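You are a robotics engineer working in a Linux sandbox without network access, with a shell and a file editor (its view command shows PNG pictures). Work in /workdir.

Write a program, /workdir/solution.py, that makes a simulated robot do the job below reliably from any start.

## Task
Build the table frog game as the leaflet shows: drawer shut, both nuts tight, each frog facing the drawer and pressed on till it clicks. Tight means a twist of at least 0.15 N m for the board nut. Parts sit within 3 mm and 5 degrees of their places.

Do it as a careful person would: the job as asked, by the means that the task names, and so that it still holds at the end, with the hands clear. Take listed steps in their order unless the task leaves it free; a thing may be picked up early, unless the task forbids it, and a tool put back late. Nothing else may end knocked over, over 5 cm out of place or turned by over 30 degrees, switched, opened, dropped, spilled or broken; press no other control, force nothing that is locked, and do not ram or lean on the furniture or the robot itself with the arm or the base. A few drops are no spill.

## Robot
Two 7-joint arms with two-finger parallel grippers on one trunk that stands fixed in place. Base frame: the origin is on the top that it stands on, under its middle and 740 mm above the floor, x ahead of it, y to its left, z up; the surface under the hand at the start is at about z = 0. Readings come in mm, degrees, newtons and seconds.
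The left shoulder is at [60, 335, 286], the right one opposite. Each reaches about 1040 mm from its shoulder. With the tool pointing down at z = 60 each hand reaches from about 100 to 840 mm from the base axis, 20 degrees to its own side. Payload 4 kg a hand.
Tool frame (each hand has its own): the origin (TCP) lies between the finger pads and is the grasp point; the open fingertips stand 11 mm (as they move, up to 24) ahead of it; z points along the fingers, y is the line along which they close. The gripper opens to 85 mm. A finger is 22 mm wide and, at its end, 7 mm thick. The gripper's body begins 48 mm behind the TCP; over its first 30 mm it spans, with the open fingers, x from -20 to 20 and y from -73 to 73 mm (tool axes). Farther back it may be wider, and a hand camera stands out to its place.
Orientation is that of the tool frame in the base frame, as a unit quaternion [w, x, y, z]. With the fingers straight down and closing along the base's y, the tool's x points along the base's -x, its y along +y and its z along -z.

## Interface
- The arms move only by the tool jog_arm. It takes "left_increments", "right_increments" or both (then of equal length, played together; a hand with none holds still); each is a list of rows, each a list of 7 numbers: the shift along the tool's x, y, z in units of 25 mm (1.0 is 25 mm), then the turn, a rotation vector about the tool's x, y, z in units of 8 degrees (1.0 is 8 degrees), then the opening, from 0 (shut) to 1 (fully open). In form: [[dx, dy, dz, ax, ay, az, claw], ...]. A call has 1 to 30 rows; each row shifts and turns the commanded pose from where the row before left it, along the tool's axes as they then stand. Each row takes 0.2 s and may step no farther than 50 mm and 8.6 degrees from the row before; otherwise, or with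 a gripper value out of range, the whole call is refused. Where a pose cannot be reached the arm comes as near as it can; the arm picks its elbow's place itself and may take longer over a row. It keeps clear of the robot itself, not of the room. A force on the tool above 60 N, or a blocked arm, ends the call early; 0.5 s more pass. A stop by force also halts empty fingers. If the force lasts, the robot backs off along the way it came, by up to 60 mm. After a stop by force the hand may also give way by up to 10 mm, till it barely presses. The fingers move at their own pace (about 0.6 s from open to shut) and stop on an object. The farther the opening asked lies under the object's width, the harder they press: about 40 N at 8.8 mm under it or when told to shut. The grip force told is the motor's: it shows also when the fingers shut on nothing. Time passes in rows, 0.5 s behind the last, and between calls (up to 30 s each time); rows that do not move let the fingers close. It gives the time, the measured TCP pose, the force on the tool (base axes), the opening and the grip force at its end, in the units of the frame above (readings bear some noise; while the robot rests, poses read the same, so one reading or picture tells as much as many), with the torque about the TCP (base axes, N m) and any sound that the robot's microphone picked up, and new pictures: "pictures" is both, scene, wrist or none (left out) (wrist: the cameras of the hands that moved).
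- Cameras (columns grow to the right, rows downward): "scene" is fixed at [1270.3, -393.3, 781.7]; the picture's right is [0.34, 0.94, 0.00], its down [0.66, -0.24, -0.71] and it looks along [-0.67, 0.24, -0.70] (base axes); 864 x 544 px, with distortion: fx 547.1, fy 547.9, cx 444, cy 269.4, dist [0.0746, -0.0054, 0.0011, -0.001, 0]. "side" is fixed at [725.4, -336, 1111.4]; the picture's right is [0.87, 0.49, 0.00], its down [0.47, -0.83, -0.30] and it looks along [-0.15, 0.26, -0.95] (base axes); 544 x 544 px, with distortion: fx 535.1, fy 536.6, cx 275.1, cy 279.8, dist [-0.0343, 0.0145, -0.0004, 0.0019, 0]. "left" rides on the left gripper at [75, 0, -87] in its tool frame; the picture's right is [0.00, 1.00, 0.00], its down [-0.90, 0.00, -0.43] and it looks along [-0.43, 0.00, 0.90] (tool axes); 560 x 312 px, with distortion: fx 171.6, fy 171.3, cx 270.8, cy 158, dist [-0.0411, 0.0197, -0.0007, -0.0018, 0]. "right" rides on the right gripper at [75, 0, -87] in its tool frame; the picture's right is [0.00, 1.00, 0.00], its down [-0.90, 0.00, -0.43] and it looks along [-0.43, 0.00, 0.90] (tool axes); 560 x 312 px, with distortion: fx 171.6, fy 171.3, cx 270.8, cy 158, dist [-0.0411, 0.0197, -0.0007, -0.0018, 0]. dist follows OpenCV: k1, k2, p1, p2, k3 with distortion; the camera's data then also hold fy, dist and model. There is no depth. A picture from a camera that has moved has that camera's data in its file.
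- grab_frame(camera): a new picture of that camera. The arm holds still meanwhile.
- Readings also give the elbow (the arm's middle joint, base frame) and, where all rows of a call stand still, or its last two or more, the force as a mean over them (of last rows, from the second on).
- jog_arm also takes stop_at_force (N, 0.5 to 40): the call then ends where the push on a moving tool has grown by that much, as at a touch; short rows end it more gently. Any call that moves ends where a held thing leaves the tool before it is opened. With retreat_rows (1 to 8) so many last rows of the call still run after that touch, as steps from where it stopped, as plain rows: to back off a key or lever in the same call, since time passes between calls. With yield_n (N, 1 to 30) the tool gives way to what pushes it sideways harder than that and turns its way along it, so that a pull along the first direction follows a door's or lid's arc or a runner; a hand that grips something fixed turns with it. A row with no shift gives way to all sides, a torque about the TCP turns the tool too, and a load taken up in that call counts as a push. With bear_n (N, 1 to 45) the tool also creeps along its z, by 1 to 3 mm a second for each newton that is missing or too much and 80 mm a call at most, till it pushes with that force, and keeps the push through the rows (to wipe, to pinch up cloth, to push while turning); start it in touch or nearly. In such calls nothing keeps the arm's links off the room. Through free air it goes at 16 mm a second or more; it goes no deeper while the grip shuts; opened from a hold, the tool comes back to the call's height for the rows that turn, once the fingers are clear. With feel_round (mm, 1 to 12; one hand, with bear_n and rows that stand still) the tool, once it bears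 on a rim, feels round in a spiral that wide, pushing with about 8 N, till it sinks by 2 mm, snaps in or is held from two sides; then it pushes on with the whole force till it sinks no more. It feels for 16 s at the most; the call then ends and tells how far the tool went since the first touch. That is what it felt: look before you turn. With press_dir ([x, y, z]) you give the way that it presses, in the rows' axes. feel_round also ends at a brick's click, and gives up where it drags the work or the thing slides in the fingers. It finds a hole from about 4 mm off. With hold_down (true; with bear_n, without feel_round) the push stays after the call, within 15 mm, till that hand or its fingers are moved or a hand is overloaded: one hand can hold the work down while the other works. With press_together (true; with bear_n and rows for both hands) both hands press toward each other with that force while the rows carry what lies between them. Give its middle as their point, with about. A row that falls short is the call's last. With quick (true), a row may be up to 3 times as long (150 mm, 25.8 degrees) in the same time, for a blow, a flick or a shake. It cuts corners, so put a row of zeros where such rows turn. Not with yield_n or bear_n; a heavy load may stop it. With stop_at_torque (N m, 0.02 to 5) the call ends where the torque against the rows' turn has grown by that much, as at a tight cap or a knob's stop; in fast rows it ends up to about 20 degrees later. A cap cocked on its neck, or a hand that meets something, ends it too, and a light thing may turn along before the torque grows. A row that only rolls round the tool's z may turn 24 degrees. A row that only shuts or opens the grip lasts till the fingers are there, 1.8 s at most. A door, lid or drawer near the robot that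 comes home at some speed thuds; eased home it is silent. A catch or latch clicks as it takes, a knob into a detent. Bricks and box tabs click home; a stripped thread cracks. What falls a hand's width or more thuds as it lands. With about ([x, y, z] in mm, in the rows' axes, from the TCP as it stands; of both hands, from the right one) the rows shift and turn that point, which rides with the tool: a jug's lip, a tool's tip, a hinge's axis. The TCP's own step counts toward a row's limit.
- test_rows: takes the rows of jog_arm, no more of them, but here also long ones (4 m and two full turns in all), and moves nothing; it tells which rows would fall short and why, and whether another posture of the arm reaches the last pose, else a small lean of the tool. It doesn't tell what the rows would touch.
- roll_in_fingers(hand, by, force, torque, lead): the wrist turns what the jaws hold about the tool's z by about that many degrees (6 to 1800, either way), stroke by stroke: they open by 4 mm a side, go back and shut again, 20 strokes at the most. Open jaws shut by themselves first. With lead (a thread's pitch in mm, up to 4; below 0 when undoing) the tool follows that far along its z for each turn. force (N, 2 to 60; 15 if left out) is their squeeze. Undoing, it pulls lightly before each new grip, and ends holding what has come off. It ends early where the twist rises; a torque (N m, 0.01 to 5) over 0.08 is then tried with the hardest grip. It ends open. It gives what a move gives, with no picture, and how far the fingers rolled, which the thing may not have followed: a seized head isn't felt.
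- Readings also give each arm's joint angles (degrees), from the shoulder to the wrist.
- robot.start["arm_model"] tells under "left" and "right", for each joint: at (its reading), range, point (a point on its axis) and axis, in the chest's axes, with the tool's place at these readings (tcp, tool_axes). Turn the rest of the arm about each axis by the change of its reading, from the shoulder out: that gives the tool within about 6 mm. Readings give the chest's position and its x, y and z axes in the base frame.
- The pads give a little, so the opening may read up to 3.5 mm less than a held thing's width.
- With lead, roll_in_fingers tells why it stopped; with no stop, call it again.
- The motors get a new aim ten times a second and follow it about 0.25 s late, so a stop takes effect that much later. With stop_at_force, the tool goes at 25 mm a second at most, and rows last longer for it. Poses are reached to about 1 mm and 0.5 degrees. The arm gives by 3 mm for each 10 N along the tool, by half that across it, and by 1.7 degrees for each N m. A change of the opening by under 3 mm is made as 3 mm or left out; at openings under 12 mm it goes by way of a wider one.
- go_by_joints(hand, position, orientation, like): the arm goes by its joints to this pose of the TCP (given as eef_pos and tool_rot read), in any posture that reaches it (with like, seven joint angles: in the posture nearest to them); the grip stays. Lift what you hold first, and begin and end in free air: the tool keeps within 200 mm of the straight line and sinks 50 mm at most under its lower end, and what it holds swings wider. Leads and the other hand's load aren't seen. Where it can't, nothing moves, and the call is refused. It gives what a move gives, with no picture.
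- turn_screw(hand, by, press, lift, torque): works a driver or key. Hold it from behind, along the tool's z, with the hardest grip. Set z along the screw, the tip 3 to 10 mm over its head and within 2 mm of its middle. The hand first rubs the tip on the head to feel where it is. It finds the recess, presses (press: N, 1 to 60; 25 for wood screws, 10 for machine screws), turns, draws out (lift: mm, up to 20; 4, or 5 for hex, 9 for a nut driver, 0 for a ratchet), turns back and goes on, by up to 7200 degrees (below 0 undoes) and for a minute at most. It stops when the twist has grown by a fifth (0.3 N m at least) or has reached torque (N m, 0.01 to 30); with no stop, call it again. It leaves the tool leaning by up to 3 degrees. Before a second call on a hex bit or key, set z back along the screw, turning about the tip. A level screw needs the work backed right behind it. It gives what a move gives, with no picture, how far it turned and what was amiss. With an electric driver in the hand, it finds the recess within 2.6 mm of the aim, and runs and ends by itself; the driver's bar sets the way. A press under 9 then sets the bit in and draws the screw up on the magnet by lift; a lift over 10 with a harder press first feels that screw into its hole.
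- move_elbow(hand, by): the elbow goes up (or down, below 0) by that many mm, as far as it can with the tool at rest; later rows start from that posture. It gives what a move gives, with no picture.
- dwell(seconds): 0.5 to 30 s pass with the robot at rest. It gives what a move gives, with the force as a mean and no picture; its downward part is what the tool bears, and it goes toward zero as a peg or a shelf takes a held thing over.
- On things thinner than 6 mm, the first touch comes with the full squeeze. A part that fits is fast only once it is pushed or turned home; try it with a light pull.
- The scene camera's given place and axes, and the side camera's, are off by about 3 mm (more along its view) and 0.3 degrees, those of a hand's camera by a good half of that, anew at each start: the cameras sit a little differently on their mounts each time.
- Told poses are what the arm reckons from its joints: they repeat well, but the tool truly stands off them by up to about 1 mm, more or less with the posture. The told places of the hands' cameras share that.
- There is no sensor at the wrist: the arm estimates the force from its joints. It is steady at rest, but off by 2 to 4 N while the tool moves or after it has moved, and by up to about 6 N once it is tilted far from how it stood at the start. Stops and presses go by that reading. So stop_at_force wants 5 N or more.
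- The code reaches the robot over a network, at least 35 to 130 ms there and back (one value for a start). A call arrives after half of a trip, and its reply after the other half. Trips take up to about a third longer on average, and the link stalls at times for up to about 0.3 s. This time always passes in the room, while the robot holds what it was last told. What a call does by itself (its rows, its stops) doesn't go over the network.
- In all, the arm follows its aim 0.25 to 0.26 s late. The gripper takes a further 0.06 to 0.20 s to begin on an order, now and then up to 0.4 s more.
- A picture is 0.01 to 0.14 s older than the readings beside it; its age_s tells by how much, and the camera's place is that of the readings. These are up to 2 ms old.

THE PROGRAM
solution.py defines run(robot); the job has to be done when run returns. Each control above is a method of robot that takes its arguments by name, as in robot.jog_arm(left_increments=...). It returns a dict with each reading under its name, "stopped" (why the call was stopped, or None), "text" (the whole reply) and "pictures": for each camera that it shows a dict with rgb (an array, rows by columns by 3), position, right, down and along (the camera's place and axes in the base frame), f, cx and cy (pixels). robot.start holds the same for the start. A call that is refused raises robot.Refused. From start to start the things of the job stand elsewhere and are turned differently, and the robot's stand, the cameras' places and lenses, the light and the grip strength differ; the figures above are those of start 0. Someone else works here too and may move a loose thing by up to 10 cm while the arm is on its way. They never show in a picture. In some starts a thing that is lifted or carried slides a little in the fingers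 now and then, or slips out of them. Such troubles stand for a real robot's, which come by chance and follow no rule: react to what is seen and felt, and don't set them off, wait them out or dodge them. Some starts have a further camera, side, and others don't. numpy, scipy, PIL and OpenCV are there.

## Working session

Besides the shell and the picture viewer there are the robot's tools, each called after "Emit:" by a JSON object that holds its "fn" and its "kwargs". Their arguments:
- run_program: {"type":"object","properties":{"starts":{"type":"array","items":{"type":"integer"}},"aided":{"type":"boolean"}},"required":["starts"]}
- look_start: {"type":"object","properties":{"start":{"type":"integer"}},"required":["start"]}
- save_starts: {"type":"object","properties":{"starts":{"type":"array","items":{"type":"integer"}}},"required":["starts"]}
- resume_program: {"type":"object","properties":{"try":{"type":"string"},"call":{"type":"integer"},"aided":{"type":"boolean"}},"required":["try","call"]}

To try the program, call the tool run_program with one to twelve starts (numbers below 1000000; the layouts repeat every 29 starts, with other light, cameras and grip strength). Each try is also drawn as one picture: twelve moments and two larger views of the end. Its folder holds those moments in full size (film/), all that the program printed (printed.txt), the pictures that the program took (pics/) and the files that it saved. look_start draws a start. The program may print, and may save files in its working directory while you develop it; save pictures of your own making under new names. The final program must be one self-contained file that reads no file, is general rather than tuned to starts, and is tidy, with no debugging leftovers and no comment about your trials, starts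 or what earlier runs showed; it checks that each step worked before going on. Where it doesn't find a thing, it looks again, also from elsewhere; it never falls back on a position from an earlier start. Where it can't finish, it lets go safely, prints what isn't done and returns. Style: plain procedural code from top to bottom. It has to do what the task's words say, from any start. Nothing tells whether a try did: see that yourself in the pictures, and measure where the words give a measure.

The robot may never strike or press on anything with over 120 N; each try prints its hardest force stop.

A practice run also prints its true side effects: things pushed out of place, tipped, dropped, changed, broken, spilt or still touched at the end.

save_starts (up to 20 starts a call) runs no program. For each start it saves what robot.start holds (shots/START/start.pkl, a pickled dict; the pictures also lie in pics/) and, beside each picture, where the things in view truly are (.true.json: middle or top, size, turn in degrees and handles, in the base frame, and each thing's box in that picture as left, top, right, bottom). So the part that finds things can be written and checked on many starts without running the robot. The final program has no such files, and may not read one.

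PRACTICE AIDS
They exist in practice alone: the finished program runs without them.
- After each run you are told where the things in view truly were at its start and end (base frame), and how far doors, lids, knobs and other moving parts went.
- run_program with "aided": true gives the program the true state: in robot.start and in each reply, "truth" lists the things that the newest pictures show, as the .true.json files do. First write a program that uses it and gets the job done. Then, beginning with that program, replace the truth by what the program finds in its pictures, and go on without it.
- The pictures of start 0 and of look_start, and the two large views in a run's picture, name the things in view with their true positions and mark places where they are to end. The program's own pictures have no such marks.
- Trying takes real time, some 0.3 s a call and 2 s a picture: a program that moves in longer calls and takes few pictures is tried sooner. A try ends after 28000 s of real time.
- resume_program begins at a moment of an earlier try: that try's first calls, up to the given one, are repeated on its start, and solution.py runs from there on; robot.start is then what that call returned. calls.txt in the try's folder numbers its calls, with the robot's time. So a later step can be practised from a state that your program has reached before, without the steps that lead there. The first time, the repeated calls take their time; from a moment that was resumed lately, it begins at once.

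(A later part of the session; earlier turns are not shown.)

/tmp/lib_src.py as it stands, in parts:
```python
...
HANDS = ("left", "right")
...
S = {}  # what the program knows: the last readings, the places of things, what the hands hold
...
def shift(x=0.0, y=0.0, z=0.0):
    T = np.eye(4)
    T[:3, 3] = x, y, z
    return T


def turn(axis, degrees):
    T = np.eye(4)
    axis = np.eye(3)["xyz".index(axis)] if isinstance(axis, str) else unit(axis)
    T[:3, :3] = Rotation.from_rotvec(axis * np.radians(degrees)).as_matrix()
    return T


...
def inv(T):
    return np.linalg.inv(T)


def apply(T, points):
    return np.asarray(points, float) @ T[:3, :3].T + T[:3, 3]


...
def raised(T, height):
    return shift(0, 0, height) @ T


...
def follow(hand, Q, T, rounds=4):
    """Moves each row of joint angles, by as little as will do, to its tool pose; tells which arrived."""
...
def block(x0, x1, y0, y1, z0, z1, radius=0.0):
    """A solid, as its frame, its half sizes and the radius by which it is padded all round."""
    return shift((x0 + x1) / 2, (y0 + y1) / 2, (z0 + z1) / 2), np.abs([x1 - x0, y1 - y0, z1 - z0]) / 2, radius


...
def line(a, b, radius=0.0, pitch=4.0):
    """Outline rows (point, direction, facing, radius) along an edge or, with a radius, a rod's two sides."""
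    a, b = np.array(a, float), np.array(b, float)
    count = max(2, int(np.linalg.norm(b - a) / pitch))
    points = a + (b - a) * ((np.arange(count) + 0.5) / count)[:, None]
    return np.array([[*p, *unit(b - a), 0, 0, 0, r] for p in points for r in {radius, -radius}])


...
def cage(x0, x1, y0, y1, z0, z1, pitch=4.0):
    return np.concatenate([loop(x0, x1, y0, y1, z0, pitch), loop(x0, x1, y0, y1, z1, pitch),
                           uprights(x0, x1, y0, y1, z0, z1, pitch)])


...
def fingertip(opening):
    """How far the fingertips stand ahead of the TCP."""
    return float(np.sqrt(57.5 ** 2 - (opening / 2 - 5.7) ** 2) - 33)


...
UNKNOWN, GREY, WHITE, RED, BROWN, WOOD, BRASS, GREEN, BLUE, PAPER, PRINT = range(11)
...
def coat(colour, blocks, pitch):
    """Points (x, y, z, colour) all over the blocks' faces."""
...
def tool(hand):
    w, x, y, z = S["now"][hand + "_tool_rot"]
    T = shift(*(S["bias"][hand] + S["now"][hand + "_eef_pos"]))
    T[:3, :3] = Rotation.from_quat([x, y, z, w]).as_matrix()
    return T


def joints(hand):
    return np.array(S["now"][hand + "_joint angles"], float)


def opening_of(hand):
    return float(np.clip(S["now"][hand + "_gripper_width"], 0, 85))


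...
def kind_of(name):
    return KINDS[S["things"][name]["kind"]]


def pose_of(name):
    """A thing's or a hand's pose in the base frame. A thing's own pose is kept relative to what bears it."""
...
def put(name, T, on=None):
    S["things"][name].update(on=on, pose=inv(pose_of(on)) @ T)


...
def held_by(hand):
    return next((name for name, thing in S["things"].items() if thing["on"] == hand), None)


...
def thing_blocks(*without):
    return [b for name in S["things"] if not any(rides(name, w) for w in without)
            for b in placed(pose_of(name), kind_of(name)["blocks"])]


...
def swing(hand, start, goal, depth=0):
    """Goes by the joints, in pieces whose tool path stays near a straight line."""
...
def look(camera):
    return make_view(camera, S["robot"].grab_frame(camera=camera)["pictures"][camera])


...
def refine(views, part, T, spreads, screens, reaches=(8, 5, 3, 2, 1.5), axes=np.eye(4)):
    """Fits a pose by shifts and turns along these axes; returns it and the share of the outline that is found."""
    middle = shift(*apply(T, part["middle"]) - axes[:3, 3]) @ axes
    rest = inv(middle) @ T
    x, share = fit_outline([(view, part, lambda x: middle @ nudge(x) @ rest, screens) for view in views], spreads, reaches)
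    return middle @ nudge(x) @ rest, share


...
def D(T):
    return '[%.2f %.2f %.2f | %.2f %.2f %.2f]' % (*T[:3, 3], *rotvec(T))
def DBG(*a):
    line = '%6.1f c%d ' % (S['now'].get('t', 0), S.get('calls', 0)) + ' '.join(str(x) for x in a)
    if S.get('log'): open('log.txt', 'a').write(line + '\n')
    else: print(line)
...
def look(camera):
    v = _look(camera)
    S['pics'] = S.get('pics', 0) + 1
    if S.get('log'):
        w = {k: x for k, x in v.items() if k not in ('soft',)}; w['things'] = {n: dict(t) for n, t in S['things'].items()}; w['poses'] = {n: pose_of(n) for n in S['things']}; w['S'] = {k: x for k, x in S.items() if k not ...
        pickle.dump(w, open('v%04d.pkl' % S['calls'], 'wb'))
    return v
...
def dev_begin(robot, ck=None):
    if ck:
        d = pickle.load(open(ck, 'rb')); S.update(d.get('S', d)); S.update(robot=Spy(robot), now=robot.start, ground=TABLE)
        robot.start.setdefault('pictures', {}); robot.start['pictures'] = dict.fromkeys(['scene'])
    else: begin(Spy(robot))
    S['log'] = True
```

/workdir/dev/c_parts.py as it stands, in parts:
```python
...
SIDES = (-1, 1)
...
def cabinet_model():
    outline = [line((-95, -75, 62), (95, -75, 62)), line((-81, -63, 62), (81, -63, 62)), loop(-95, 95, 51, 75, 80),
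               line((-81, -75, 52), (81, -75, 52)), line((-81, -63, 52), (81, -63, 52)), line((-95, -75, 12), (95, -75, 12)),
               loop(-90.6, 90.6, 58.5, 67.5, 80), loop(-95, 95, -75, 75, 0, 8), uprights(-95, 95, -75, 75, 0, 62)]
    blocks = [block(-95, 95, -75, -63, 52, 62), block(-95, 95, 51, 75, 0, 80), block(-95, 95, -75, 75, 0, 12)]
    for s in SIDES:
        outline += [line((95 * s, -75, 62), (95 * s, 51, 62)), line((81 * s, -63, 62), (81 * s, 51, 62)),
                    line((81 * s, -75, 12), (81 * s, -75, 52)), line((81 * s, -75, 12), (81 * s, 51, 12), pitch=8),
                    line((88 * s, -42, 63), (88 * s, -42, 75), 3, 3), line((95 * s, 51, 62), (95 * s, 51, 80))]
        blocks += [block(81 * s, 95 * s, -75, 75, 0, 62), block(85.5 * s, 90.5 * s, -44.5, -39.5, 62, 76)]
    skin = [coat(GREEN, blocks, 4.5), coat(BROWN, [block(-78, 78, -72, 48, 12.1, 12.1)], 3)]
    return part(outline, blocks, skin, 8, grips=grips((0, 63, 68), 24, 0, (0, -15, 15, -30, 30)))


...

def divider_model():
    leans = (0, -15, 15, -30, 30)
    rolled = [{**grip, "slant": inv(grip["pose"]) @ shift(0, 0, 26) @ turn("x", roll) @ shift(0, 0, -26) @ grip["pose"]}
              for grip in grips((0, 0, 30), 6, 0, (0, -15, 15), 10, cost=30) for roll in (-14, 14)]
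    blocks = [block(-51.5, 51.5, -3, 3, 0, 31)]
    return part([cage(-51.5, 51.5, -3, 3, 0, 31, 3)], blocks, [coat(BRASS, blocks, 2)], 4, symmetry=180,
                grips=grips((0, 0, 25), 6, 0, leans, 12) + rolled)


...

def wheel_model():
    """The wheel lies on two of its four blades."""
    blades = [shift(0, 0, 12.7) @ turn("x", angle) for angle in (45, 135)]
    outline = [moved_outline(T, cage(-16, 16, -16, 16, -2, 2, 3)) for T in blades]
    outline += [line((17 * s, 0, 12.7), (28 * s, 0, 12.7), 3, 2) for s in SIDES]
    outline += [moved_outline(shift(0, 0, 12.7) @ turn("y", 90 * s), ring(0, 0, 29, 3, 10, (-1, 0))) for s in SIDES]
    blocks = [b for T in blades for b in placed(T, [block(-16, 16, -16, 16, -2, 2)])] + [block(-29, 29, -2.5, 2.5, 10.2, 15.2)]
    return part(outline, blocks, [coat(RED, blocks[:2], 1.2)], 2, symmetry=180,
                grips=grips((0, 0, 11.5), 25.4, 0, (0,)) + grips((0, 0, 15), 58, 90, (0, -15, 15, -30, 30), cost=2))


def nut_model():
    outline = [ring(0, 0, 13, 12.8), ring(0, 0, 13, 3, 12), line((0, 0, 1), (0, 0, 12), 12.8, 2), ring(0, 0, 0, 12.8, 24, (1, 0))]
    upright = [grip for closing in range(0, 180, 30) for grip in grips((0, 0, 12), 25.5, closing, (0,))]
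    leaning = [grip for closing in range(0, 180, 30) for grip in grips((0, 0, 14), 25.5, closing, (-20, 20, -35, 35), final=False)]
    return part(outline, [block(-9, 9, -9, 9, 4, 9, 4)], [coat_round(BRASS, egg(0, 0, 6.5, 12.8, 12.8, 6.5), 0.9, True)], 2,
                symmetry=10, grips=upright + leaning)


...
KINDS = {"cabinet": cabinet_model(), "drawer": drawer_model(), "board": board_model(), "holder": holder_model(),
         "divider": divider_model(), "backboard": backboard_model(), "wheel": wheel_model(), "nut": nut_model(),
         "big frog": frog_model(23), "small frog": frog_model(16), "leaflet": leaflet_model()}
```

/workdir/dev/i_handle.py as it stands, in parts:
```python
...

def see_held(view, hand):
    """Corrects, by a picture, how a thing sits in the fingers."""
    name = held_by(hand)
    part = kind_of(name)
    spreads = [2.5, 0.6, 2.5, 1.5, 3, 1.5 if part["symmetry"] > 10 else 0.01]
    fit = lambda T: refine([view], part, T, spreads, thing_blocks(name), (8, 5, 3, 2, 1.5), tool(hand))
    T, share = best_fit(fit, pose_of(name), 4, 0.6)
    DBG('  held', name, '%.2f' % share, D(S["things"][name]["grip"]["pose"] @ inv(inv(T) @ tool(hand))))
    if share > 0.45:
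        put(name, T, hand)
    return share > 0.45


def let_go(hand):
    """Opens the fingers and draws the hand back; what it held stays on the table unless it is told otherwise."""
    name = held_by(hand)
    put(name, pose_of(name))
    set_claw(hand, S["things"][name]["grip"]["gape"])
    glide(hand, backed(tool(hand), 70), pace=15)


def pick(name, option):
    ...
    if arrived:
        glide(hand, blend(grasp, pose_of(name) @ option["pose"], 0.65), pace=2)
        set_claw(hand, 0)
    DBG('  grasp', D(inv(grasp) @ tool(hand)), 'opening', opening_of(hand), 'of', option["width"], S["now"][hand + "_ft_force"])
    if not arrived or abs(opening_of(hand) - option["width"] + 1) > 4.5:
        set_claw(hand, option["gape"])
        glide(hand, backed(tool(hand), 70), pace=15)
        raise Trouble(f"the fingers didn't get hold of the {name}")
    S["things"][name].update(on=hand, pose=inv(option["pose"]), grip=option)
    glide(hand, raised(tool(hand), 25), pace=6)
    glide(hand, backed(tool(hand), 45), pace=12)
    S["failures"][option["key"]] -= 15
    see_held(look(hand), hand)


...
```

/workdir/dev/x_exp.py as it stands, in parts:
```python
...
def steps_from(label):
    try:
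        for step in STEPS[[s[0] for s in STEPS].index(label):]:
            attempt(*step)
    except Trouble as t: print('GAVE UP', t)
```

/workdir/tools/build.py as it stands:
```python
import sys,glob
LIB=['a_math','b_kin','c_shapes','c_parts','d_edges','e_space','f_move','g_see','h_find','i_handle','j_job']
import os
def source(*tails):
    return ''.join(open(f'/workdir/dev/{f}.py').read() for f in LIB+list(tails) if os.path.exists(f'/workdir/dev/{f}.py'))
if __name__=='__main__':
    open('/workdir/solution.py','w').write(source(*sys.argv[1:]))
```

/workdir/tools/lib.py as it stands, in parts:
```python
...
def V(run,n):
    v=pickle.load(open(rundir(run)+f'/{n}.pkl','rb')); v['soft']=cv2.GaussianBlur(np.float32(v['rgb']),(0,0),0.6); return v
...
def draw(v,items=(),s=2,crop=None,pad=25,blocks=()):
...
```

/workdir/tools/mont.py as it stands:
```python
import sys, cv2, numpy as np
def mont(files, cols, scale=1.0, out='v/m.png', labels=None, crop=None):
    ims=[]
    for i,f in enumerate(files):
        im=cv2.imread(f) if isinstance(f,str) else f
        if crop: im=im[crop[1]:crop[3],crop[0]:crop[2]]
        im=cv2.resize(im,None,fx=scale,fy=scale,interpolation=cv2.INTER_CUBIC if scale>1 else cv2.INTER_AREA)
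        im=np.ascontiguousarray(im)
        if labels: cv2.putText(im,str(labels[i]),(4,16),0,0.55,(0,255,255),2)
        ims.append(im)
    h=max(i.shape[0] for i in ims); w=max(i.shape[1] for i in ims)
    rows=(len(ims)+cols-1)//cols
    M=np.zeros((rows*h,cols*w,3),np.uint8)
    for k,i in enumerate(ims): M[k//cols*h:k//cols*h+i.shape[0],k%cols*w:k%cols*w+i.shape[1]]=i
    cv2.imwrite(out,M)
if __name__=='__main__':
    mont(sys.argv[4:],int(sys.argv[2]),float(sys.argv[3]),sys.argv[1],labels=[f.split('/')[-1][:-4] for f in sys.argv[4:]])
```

Emit:
{"fn": "resume_program", "kwargs": {"try": "runs/016_start20", "call": 155}}

```text
start 20: the program ran to its end; ended at 409 s after 30 calls; force stops 0; side effects: frog lane is still touched; picture: runs/017_start20/film.png
truly, at the start (base frame, mm): frog game cabinet middle [417.0, -17.0, 40.0], turned 14.0 degrees; lane drawer middle [898.0, -73.0, 19.0], turned -103.0 degrees; lane divider middle [680.0, 4.0, 26.0], turned -27.0 degrees; lane divider middle [703.0, 48.0, 26.0], turned -27.0 degrees; painted backboard middle [726.0, 93.0, 74.0], turned -27.0 degrees; hole board middle [195.0, 42.0, 19.0], turned 0.0 degrees; mill wheel middle [109.0, -76.0, 13.0], turned -66.0 degrees; board nut middle [6.0, -153.0, 7.0], turned -72.0 degrees; board nut middle [169.0, 216.0, 7.0], turned 118.0 degrees; big brass frog middle [237.0, -151.0, 19.0], turned -39.0 degrees; small brass frog middle [148.0, -273.0, 14.0], turned -60.0 degrees; small brass frog middle [85.0, -171.0, 14.0], turned 173.0 degrees; leaflet middle [435.0, 324.0, 133.0], turned -9.0 degrees; board holder middle [703.0, 48.0, 11.0], turned -27.0 degrees
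truly, at the end (base frame, mm): frog game cabinet middle [416.0, -15.0, 40.0], turned 14.0 degrees; lane drawer middle [422.0, -40.0, 30.0], turned 14.0 degrees; lane divider middle [393.0, -30.0, 32.0], turned 104.0 degrees; lane divider middle [701.0, 44.0, 114.0], turned -27.0 degrees; painted backboard middle [731.0, 101.0, 74.0], turned -27.0 degrees; hole board middle [195.0, 42.0, 19.0], turned 0.0 degrees; mill wheel middle [109.0, -76.0, 13.0], turned -66.0 degrees; board nut middle [6.0, -153.0, 7.0], turned -72.0 degrees; board nut middle [169.0, 216.0, 7.0], turned 118.0 degrees; big brass frog middle [237.0, -151.0, 19.0], turned -39.0 degrees; small brass frog middle [148.0, -273.0, 14.0], turned -60.0 degrees; small brass frog middle [85.0, -171.0, 14.0], turned 173.0 degrees; board holder middle [703.0, 49.0, 11.0], turned -27.0 degrees; leaflet middle [435.0, 324.0, 133.0], turned -9.0 degrees
```

```bash
cd /workdir && cat runs/017_start20/log.txt | cut -c1-200
```

```text
 376.9 c157   held divider 2 0.96 [1.43 -0.25 0.46 | -0.46 -0.21 0.12]
 376.9 c157 6.1 42.5
 382.6 c159   held divider 2 0.97 [1.70 -0.29 1.01 | -0.48 -0.46 0.18]
 382.6 c159 6.1 43.2
 388.4 c161   held divider 2 0.94 [1.68 -0.28 1.34 | -0.44 -0.39 0.18]
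 388.4 c161 6.1 43.1
 388.4 c162     <jog_arm> {} right hand out of reach, approached as far as the arm can: row 6 (row 6: joint 4 at its end (1 is at the shoulder); short by 9.0 mm and 0.0 degrees)
 390.8 c163   held divider 2 0.94 [1.50 -0.30 1.49 | -0.59 0.01 0.05]
 390.8 c163 jog 6.1 43.5
 392.1 c165   held divider 2 0.99 [1.46 -0.34 1.65 | -0.58 0.04 0.08]
 392.1 c165 jog 6.1 42.5
 392.1 c166     <jog_arm> {} right hand out of reach, approached as far as the arm can: row 3 (row 3: joint 4 at its end (1 is at the shoulder); short by 9.0 mm and 0.0 degrees)
 393.7 c167   held divider 2 0.96 [1.43 -0.29 1.84 | -0.55 0.14 0.17]
 393.7 c167 jog 6.1 43.0
 394.9 c169   held divider 2 0.99 [1.43 -0.30 1.90 | -0.50 0.21 0.02]
 394.9 c169 jog 6.1 42.7
 394.9 c170     <jog_arm> {} right hand out of reach, approached as far as the arm can: row 3 (row 3: joint 4 at its end (1 is at the shoulder); short by 9.0 mm and 0.0 degrees)
 396.5 c171   held divider 2 0.96 [1.43 -0.27 1.92 | -0.55 0.12 0.06]
 396.5 c171 jog 6.1 43.4
 397.8 c173   held divider 2 0.97 [1.44 -0.30 2.05 | -0.53 0.19 0.13]
 397.8 c173 jog 6.1 43.5
 399.1 c175   held divider 2 0.96 [1.29 -0.11 1.58 | -0.45 0.33 -0.15]
 399.1 c175 joints 6.1 43.8
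 400.5 c177   held divider 2 0.97 [1.47 -0.16 1.67 | -0.44 0.02 -0.00]
 400.5 c177 joints 6.1 43.4
 402.9 c179   held divider 2 0.68 [1.24 -0.05 1.17 | -0.23 0.27 0.04]
 402.9 c179 joints 6.1 43.5
 405.3 c181   held divider 2 0.97 [1.52 -0.11 1.19 | -0.30 -0.15 0.08]
 405.3 c181 joints 6.1 43.1
 407.1 c183   held divider 2 0.70 [1.25 -0.24 0.92 | -0.28 0.14 -0.11]
 407.1 c183 joints 6.1 43.4
 409.0 c185   held divider 2 0.97 [1.60 -0.15 1.02 | -0.38 -0.31 0.13]
 409.0 c185 joints 6.1 43.1
```

```bash
cd /workdir && cat > dev/t7.py <<'EOF'


def run(robot):
    dev_begin(robot, '/workdir/runs/016_start20/v0131.pkl')
    hand = 'left'
    try:
        q0 = joints(hand)
        q1 = follow(hand, q0, shift(-200, 0, 30) @ tool(hand) @ turn('z', 60), 12)[0][0]
        for i in range(6):
            for q in (q1, q0):
                swing(hand, joints(hand), q)
                see_held(look(hand), hand)
    except Trouble as t: print(t)
EOF
python3 tools/build.py x_dbg x_exp t7 && python3 -c "import solution"
```

```text
(no output)
```

Emit:
{"fn": "resume_program", "kwargs": {"try": "runs/016_start20", "call": 131}}

```text
start 20: the program ran to its end; ended at 366 s after 24 calls; force stops 0; side effects: frog lane is still touched; picture: runs/018_start20/film.png
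truly, at the start (base frame, mm): frog game cabinet middle [417.0, -17.0, 40.0], turned 14.0 degrees; lane drawer middle [898.0, -73.0, 19.0], turned -103.0 degrees; lane divider middle [680.0, 4.0, 26.0], turned -27.0 degrees; lane divider middle [703.0, 48.0, 26.0], turned -27.0 degrees; painted backboard middle [726.0, 93.0, 74.0], turned -27.0 degrees; hole board middle [195.0, 42.0, 19.0], turned 0.0 degrees; mill wheel middle [109.0, -76.0, 13.0], turned -66.0 degrees; board nut middle [6.0, -153.0, 7.0], turned -72.0 degrees; board nut middle [169.0, 216.0, 7.0], turned 118.0 degrees; big brass frog middle [237.0, -151.0, 19.0], turned -39.0 degrees; small brass frog middle [148.0, -273.0, 14.0], turned -60.0 degrees; small brass frog middle [85.0, -171.0, 14.0], turned 173.0 degrees; leaflet middle [435.0, 324.0, 133.0], turned -9.0 degrees; board holder middle [703.0, 48.0, 11.0], turned -27.0 degrees
truly, at the end (base frame, mm): frog game cabinet middle [416.0, -15.0, 40.0], turned 14.0 degrees; lane drawer middle [422.0, -40.0, 30.0], turned 14.0 degrees; lane divider middle [680.0, 3.0, 88.0], turned -27.0 degrees; lane divider middle [703.0, 48.0, 26.0], turned -27.0 degrees; painted backboard middle [726.0, 93.0, 74.0], turned -27.0 degrees; hole board middle [195.0, 42.0, 19.0], turned 0.0 degrees; mill wheel middle [109.0, -76.0, 13.0], turned -66.0 degrees; board nut middle [6.0, -153.0, 7.0], turned -72.0 degrees; board nut middle [169.0, 216.0, 7.0], turned 118.0 degrees; big brass frog middle [237.0, -151.0, 19.0], turned -39.0 degrees; small brass frog middle [148.0, -273.0, 14.0], turned -60.0 degrees; small brass frog middle [85.0, -171.0, 14.0], turned 173.0 degrees; board holder middle [703.0, 48.0, 11.0], turned -27.0 degrees; leaflet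 middle [435.0, 324.0, 133.0], turned -9.0 degrees
```

```bash
cd /workdir && cat runs/018_start20/log.txt | cut -c1-200
```

```text
 329.4 c133   held divider 1 0.92 [-0.31 -0.01 -0.51 | -0.06 0.74 -0.03]
 332.7 c135   held divider 1 0.87 [-0.86 -0.11 -1.48 | -0.30 2.38 -0.33]
 336.1 c137   held divider 1 0.90 [-1.31 -0.03 -1.70 | -0.15 2.33 -0.06]
 339.4 c139   held divider 1 0.90 [-1.59 -0.06 -2.42 | -0.25 3.16 -0.24]
 342.7 c141   held divider 1 0.92 [-1.61 -0.00 -2.44 | -0.09 2.56 -0.01]
 346.1 c143   held divider 1 0.90 [-1.80 -0.10 -3.10 | -0.35 3.29 -0.31]
 349.4 c145   held divider 1 0.94 [-1.70 -0.05 -3.18 | -0.17 2.88 -0.04]
 352.7 c147   held divider 1 0.90 [-1.58 -0.03 -3.61 | -0.15 2.86 -0.27]
 356.0 c149   held divider 1 0.94 [-1.87 0.04 -3.60 | -0.01 2.66 0.02]
 359.4 c151   held divider 1 0.90 [-1.90 -0.10 -4.20 | -0.30 3.16 -0.17]
 362.7 c153   held divider 1 0.94 [-2.17 0.05 -4.11 | 0.09 2.75 0.16]
 366.0 c155   held divider 1 0.92 [-1.69 -0.02 -4.51 | -0.08 2.69 -0.21]
```

```bash
cd /workdir && cat > /tmp/t20.py <<'EOF'
exec(open('/workdir/tools/lib.py').read())
ims=[]
for run,c in (('16_20',131),('18_20',133),('18_20',135),('18_20',137),('18_20',155)):
    v=V(run,'v%04d'%c); p=v['poses']['divider 1']
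    for it in ([],[(KINDS['divider'],p)]): ims.append(draw(v,it,s=4,crop=[250,90,295,250]))
mont(ims,10,1,'/workdir/v/m.png')
EOF
python3 /tmp/t20.py
```

```text
(no output)
```

View /workdir/v/m.png

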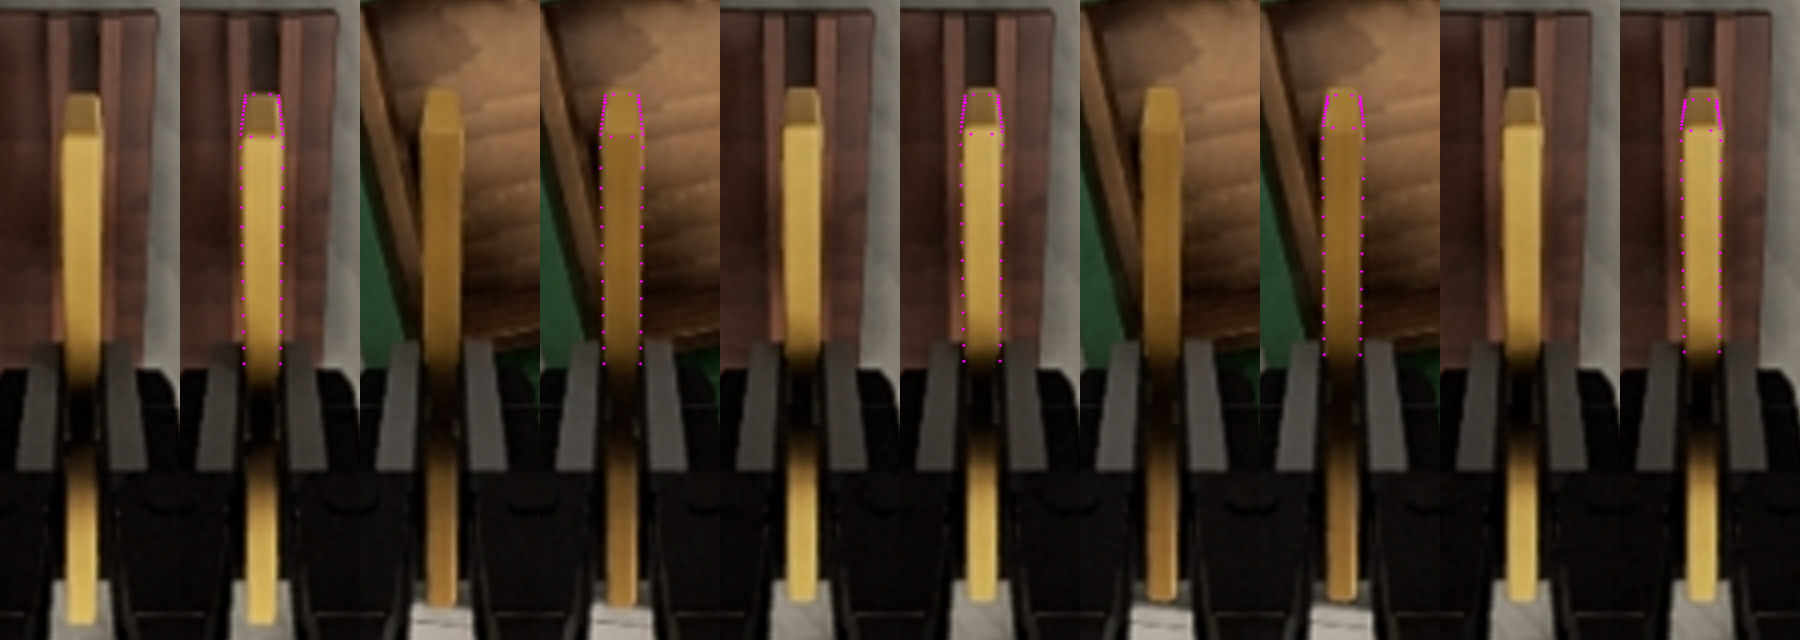

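```bash
cd /workdir && python3 - <<'EOF'
def sub(path, old, new, count=1):
    s=open(path).read(); assert s.count(old)>=1, (path, old); open(path,'w').write(s.replace(old,new,count))
s=open('dev/c_parts.py').read()
a=s.index('def divider_model():'); b=s.index('def wheel_model():')
s=s[:a]+'''def plate(half, thick, height):
    """The outline of an upright plate; its short edges, which tell most when it is held, have many points."""
    ends = [line((half * s, -1.4, z), (half * s, 1.4, z), pitch=0.25) for s in SIDES for z in (0, height)]
    return [cage(-half, half, -thick / 2, thick / 2, 0, height, 3)] + ends


def divider_model():
    """Beside the backboard the hand comes down at a slant, and rights itself partly before it shuts."""
    slanted = [{**grip, "slant": inv(grip["pose"]) @ shift(0, 0, 26) @ turn("x", roll) @ shift(0, 0, -23) @ grip["pose"]}
               for grip in grips((0, 0, 23.5), 6, 0, (0,), 10, cost=20) + grips((0, 0, 26), 6, 0, (-15, 15), 10, cost=24) for roll in (-14, 14)]
    blocks = [block(-51.5, 51.5, -3, 3, 0, 31)]
    return part(plate(51.5, 6, 31), blocks, [coat(BRASS, blocks, 2)], 4, symmetry=180,
                grips=grips((0, 0, 23), 6, 0, (0,), 12) + grips((0, 0, 26), 6, 0, (-15, 15, -25, 25), 12, cost=4) + slanted)


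def backboard_model():
    """It is held off its middle, so that the hand's camera sees down along one end."""
    blocks = [block(-90, 90, -4, 4, 0, 128)]
    held = [grip for s in SIDES for grip in grips((30 * s, 0, 105), 8, 0, (0, -15, 15, -30, 30))
            if apply(grip["pose"], (75, 0, -87))[0] * s > 96]
    return part(plate(90, 8, 128), blocks, [coat(BLUE, blocks, 3)], 7, grips=held)


'''+s[b:]
open('dev/c_parts.py','w').write(s)
sub('dev/c_parts.py','grips((0, 63, 68), 24','grips((0, 63, 60), 24')
sub('dev/c_parts.py','grips((0, 0, 15), 58, 90, (0, -15, 15, -30, 30), cost=2))','grips((0, 0, 15), 58, 90, (-15, 15, -30, 30), cost=8))')
sub('dev/c_parts.py','grips((0, 0, 12), 25.5, closing, (0,))','grips((0, 0, 11), 25.5, closing, (0,))')

s=open('dev/i_handle.py').read()
a=s.index('def see_held(view, hand):'); b=s.index('def let_go(hand):')
s=s[:a]+'''def see_held(view, hand):
    """Corrects, by a picture, how a thing sits in the fingers: it may have slid down or swung between the pads."""
    name = held_by(hand)
    part, axes = kind_of(name), tool(hand) @ shift(0, 0, fingertip(opening_of(hand)) - 8)
    axes = axes @ turn("y", np.degrees(np.arctan2(-axes[2, 0], -axes[2, 2])))
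    spreads = [1, 0.5, 4, 1.5, 4, 1.5 if part["symmetry"] > 10 else 0.01]
    part = {**part, "middle": apply(inv(pose_of(name)), axes[:3, 3])}
    fits = [refine([view], part, raised(pose_of(name), -down), spreads, thing_blocks(name), (8, 5, 3, 2, 1.5), axes) for down in (0, 5, 10)]
    T, share = max((T, share + bonus) for (T, share), bonus in zip(fits, (0.03, 0, 0)))
    DBG('  held', name, '%.2f' % share, D(S["things"][name]["grip"]["pose"] @ inv(inv(T) @ tool(hand))))
    if share > 0.45:
        put(name, T, hand)
    return share > 0.45


'''.replace("T, share = max((T, share + bonus) for (T, share), bonus in zip(fits, (0.03, 0, 0)))","T, share = fits[np.argmax([share for _, share in fits] + np.array([0.03, 0, 0]))]")+s[b:]
open('dev/i_handle.py','w').write(s)
sub('dev/i_handle.py','''    S["things"][name].update(on=hand, pose=inv(option["pose"]), grip=option)
''','''    x, _, z = (inv(tool(hand)) @ pose_of(name) @ option["pose"])[:3, 3]
    S["things"][name].update(on=hand, pose=shift(x, 0, z) @ inv(option["pose"]), grip=option)
''')
EOF
cat > /tmp/t21.py <<'EOF'
exec(open('/workdir/tools/lib.py').read())
def restore(run,c):
    v=V(run,'v%04d'%c); S.update(v['S']); S['now']={'t':0}
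    for h in HANDS: S['now'].update({h+'_eef_pos':np.zeros(3),h+'_tool_rot':[1,0,0,0],h+'_gripper_width':S['things'][held_by(h)]['grip']['width'] if held_by(h) else 85})
    h=v['camera']; T=v['tool']; x,y,z,w=Rotation.from_matrix(T[:3,:3]).as_quat(); S['now'][h+'_tool_rot']=[w,x,y,z]; S['now'][h+'_eef_pos']=T[:3,3]-S['bias'][h]; S['log']=False
    return v
if __name__=='__main__':
  for run,cs in (('16_20',(131,134,136,140,155)),('18_20',(133,135,137,155)),('17_20',(157,159,173,179)),('14_20',(76,95,103))):
    for c in cs:
        v=restore(run,c); h=v['camera']; n=held_by(h); S['things'][n]['pose']=inv(S['things'][n]['grip']['pose']); print(run,c); see_held(v,h); see_held(v,h)
EOF
python3 /tmp/t21.py | paste - - - | sed 's/ 0.0 c[0-9]* *held//g'
```

```text
16_20 131	   divider 1 0.96 [0.05 -0.04 -0.68 | -0.15 -0.23 -0.20]	   divider 1 0.96 [0.03 -0.05 -0.72 | -0.22 -0.21 -0.24]
16_20 134	   divider 1 0.90 [0.09 0.15 -3.13 | 0.21 -0.78 0.01]	   divider 1 0.90 [-0.01 0.24 -3.34 | 0.31 -0.69 -0.05]
16_20 136	   divider 1 1.00 [-0.02 -0.14 -3.62 | -0.27 -0.16 0.14]	   divider 1 0.99 [0.15 -0.30 -3.41 | -0.55 -0.30 0.17]
16_20 140	   divider 1 1.00 [0.24 0.00 -4.16 | -0.03 -0.60 0.07]	   divider 1 1.00 [0.42 -0.00 -3.72 | -0.03 -0.95 0.09]
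16_20 155	   divider 2 0.90 [-0.01 -0.05 -0.35 | -0.10 0.04 0.41]	   divider 2 0.91 [-0.01 -0.08 -0.37 | -0.12 0.05 0.49]
18_20 133	   divider 1 0.93 [0.34 -0.03 -3.93 | -0.16 -1.18 -0.07]	   divider 1 0.90 [0.37 -0.08 -3.86 | -0.27 -1.26 -0.08]
18_20 135	   divider 1 0.96 [-0.08 -0.19 -6.48 | -0.36 0.01 -0.17]	   divider 1 0.96 [-0.14 -0.28 -6.58 | -0.53 0.07 -0.15]
18_20 137	   divider 1 0.97 [0.70 -0.05 -3.34 | -0.18 -1.19 -0.09]	   divider 1 0.96 [0.65 -0.06 -3.46 | -0.25 -1.14 -0.11]
18_20 155	   divider 1 0.99 [-0.04 -0.19 -6.41 | -0.38 -0.09 -0.18]	   divider 1 0.97 [-0.09 -0.28 -6.49 | -0.53 -0.04 -0.14]
17_20 157	   divider 2 0.97 [1.03 -0.30 -2.01 | -0.50 -0.39 0.16]	   divider 2 0.98 [1.05 -0.35 -1.96 | -0.58 -0.37 0.20]
17_20 159	   divider 2 0.97 [1.04 -0.29 -1.98 | -0.48 -0.46 0.17]	   divider 2 0.97 [1.12 -0.34 -1.89 | -0.55 -0.52 0.21]
17_20 173	   divider 2 1.00 [0.80 -0.29 -2.34 | -0.50 -0.25 0.13]	   divider 2 1.00 [0.83 -0.34 -2.31 | -0.58 -0.26 0.16]
17_20 179	   divider 2 0.81 [0.75 -0.07 -1.65 | -0.07 0.07 0.21]	   divider 2 0.81 [0.81 -0.10 -1.55 | -0.09 0.05 0.26]
14_20 76	   drawer 0.92 [-0.17 -0.47 -0.98 | 0.16 -0.30 0.05]	   drawer 0.93 [-0.20 -0.53 -0.87 | 0.14 -0.39 -0.02]
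14_20 95	   drawer 0.94 [-0.35 0.28 0.20 | -0.21 0.54 0.20]	   drawer 0.94 [-0.34 0.32 0.16 | -0.18 0.52 0.19]
14_20 103	   drawer 0.84 [-0.42 0.09 0.37 | -0.44 0.75 0.21]	   drawer 0.84 [-0.42 0.09 0.38 | -0.45 0.76 0.21]
```

```bash
cd /workdir && cat > dev/t7.py <<'EOF'


def run(robot):
    dev_begin(robot, '/workdir/runs/016_start20/ck_divider_1.pkl')
    steps_from('divider 2')
EOF
python3 tools/build.py x_dbg x_exp t7 && python3 -c "import solution"
```

```text
(no output)
```

Emit:
{"fn": "resume_program", "kwargs": {"try": "runs/016_start20", "call": 143}}

```text
start 20: the program ran to its end; ended at 1254 s after 321 calls; force stops 0; side effects: none; picture: runs/019_start20/film.png
truly, at the start (base frame, mm): frog game cabinet middle [417.0, -17.0, 40.0], turned 14.0 degrees; lane drawer middle [898.0, -73.0, 19.0], turned -103.0 degrees; lane divider middle [680.0, 4.0, 26.0], turned -27.0 degrees; lane divider middle [703.0, 48.0, 26.0], turned -27.0 degrees; painted backboard middle [726.0, 93.0, 74.0], turned -27.0 degrees; hole board middle [195.0, 42.0, 19.0], turned 0.0 degrees; mill wheel middle [109.0, -76.0, 13.0], turned -66.0 degrees; board nut middle [6.0, -153.0, 7.0], turned -72.0 degrees; board nut middle [169.0, 216.0, 7.0], turned 118.0 degrees; big brass frog middle [237.0, -151.0, 19.0], turned -39.0 degrees; small brass frog middle [148.0, -273.0, 14.0], turned -60.0 degrees; small brass frog middle [85.0, -171.0, 14.0], turned 173.0 degrees; leaflet middle [435.0, 324.0, 133.0], turned -9.0 degrees; board holder middle [703.0, 48.0, 11.0], turned -27.0 degrees
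truly, at the end (base frame, mm): frog game cabinet middle [416.0, -15.0, 40.0], turned 14.0 degrees; lane drawer middle [422.0, -40.0, 30.0], turned 14.0 degrees; lane divider middle [392.0, -30.0, 32.0], turned 104.0 degrees; lane divider middle [443.0, -18.0, 32.0], turned 104.0 degrees; painted backboard middle [731.0, 103.0, 74.0], turned -27.0 degrees; hole board middle [419.0, -27.0, 81.0], turned 14.0 degrees; mill wheel middle [426.0, -54.0, 91.0], turned -165.0 degrees; board nut middle [341.0, -77.0, 77.0], turned -66.0 degrees; board nut middle [511.0, -35.0, 76.0], turned 111.0 degrees; big brass frog middle [412.0, 3.0, 99.0], turned 14.0 degrees; small brass frog middle [353.0, -11.0, 92.0], turned 18.0 degrees; small brass frog middle [470.0, 18.0, 92.0], turned 15.0 degrees; board holder middle [704.0, 50.0, 11.0], turned -27.0 degrees; leaflet middle [435.0, 324.0, 133.0], turned -9.0 degrees
TROUBLE backboard the backboard isn't where it was
GAVE UP backboard
```

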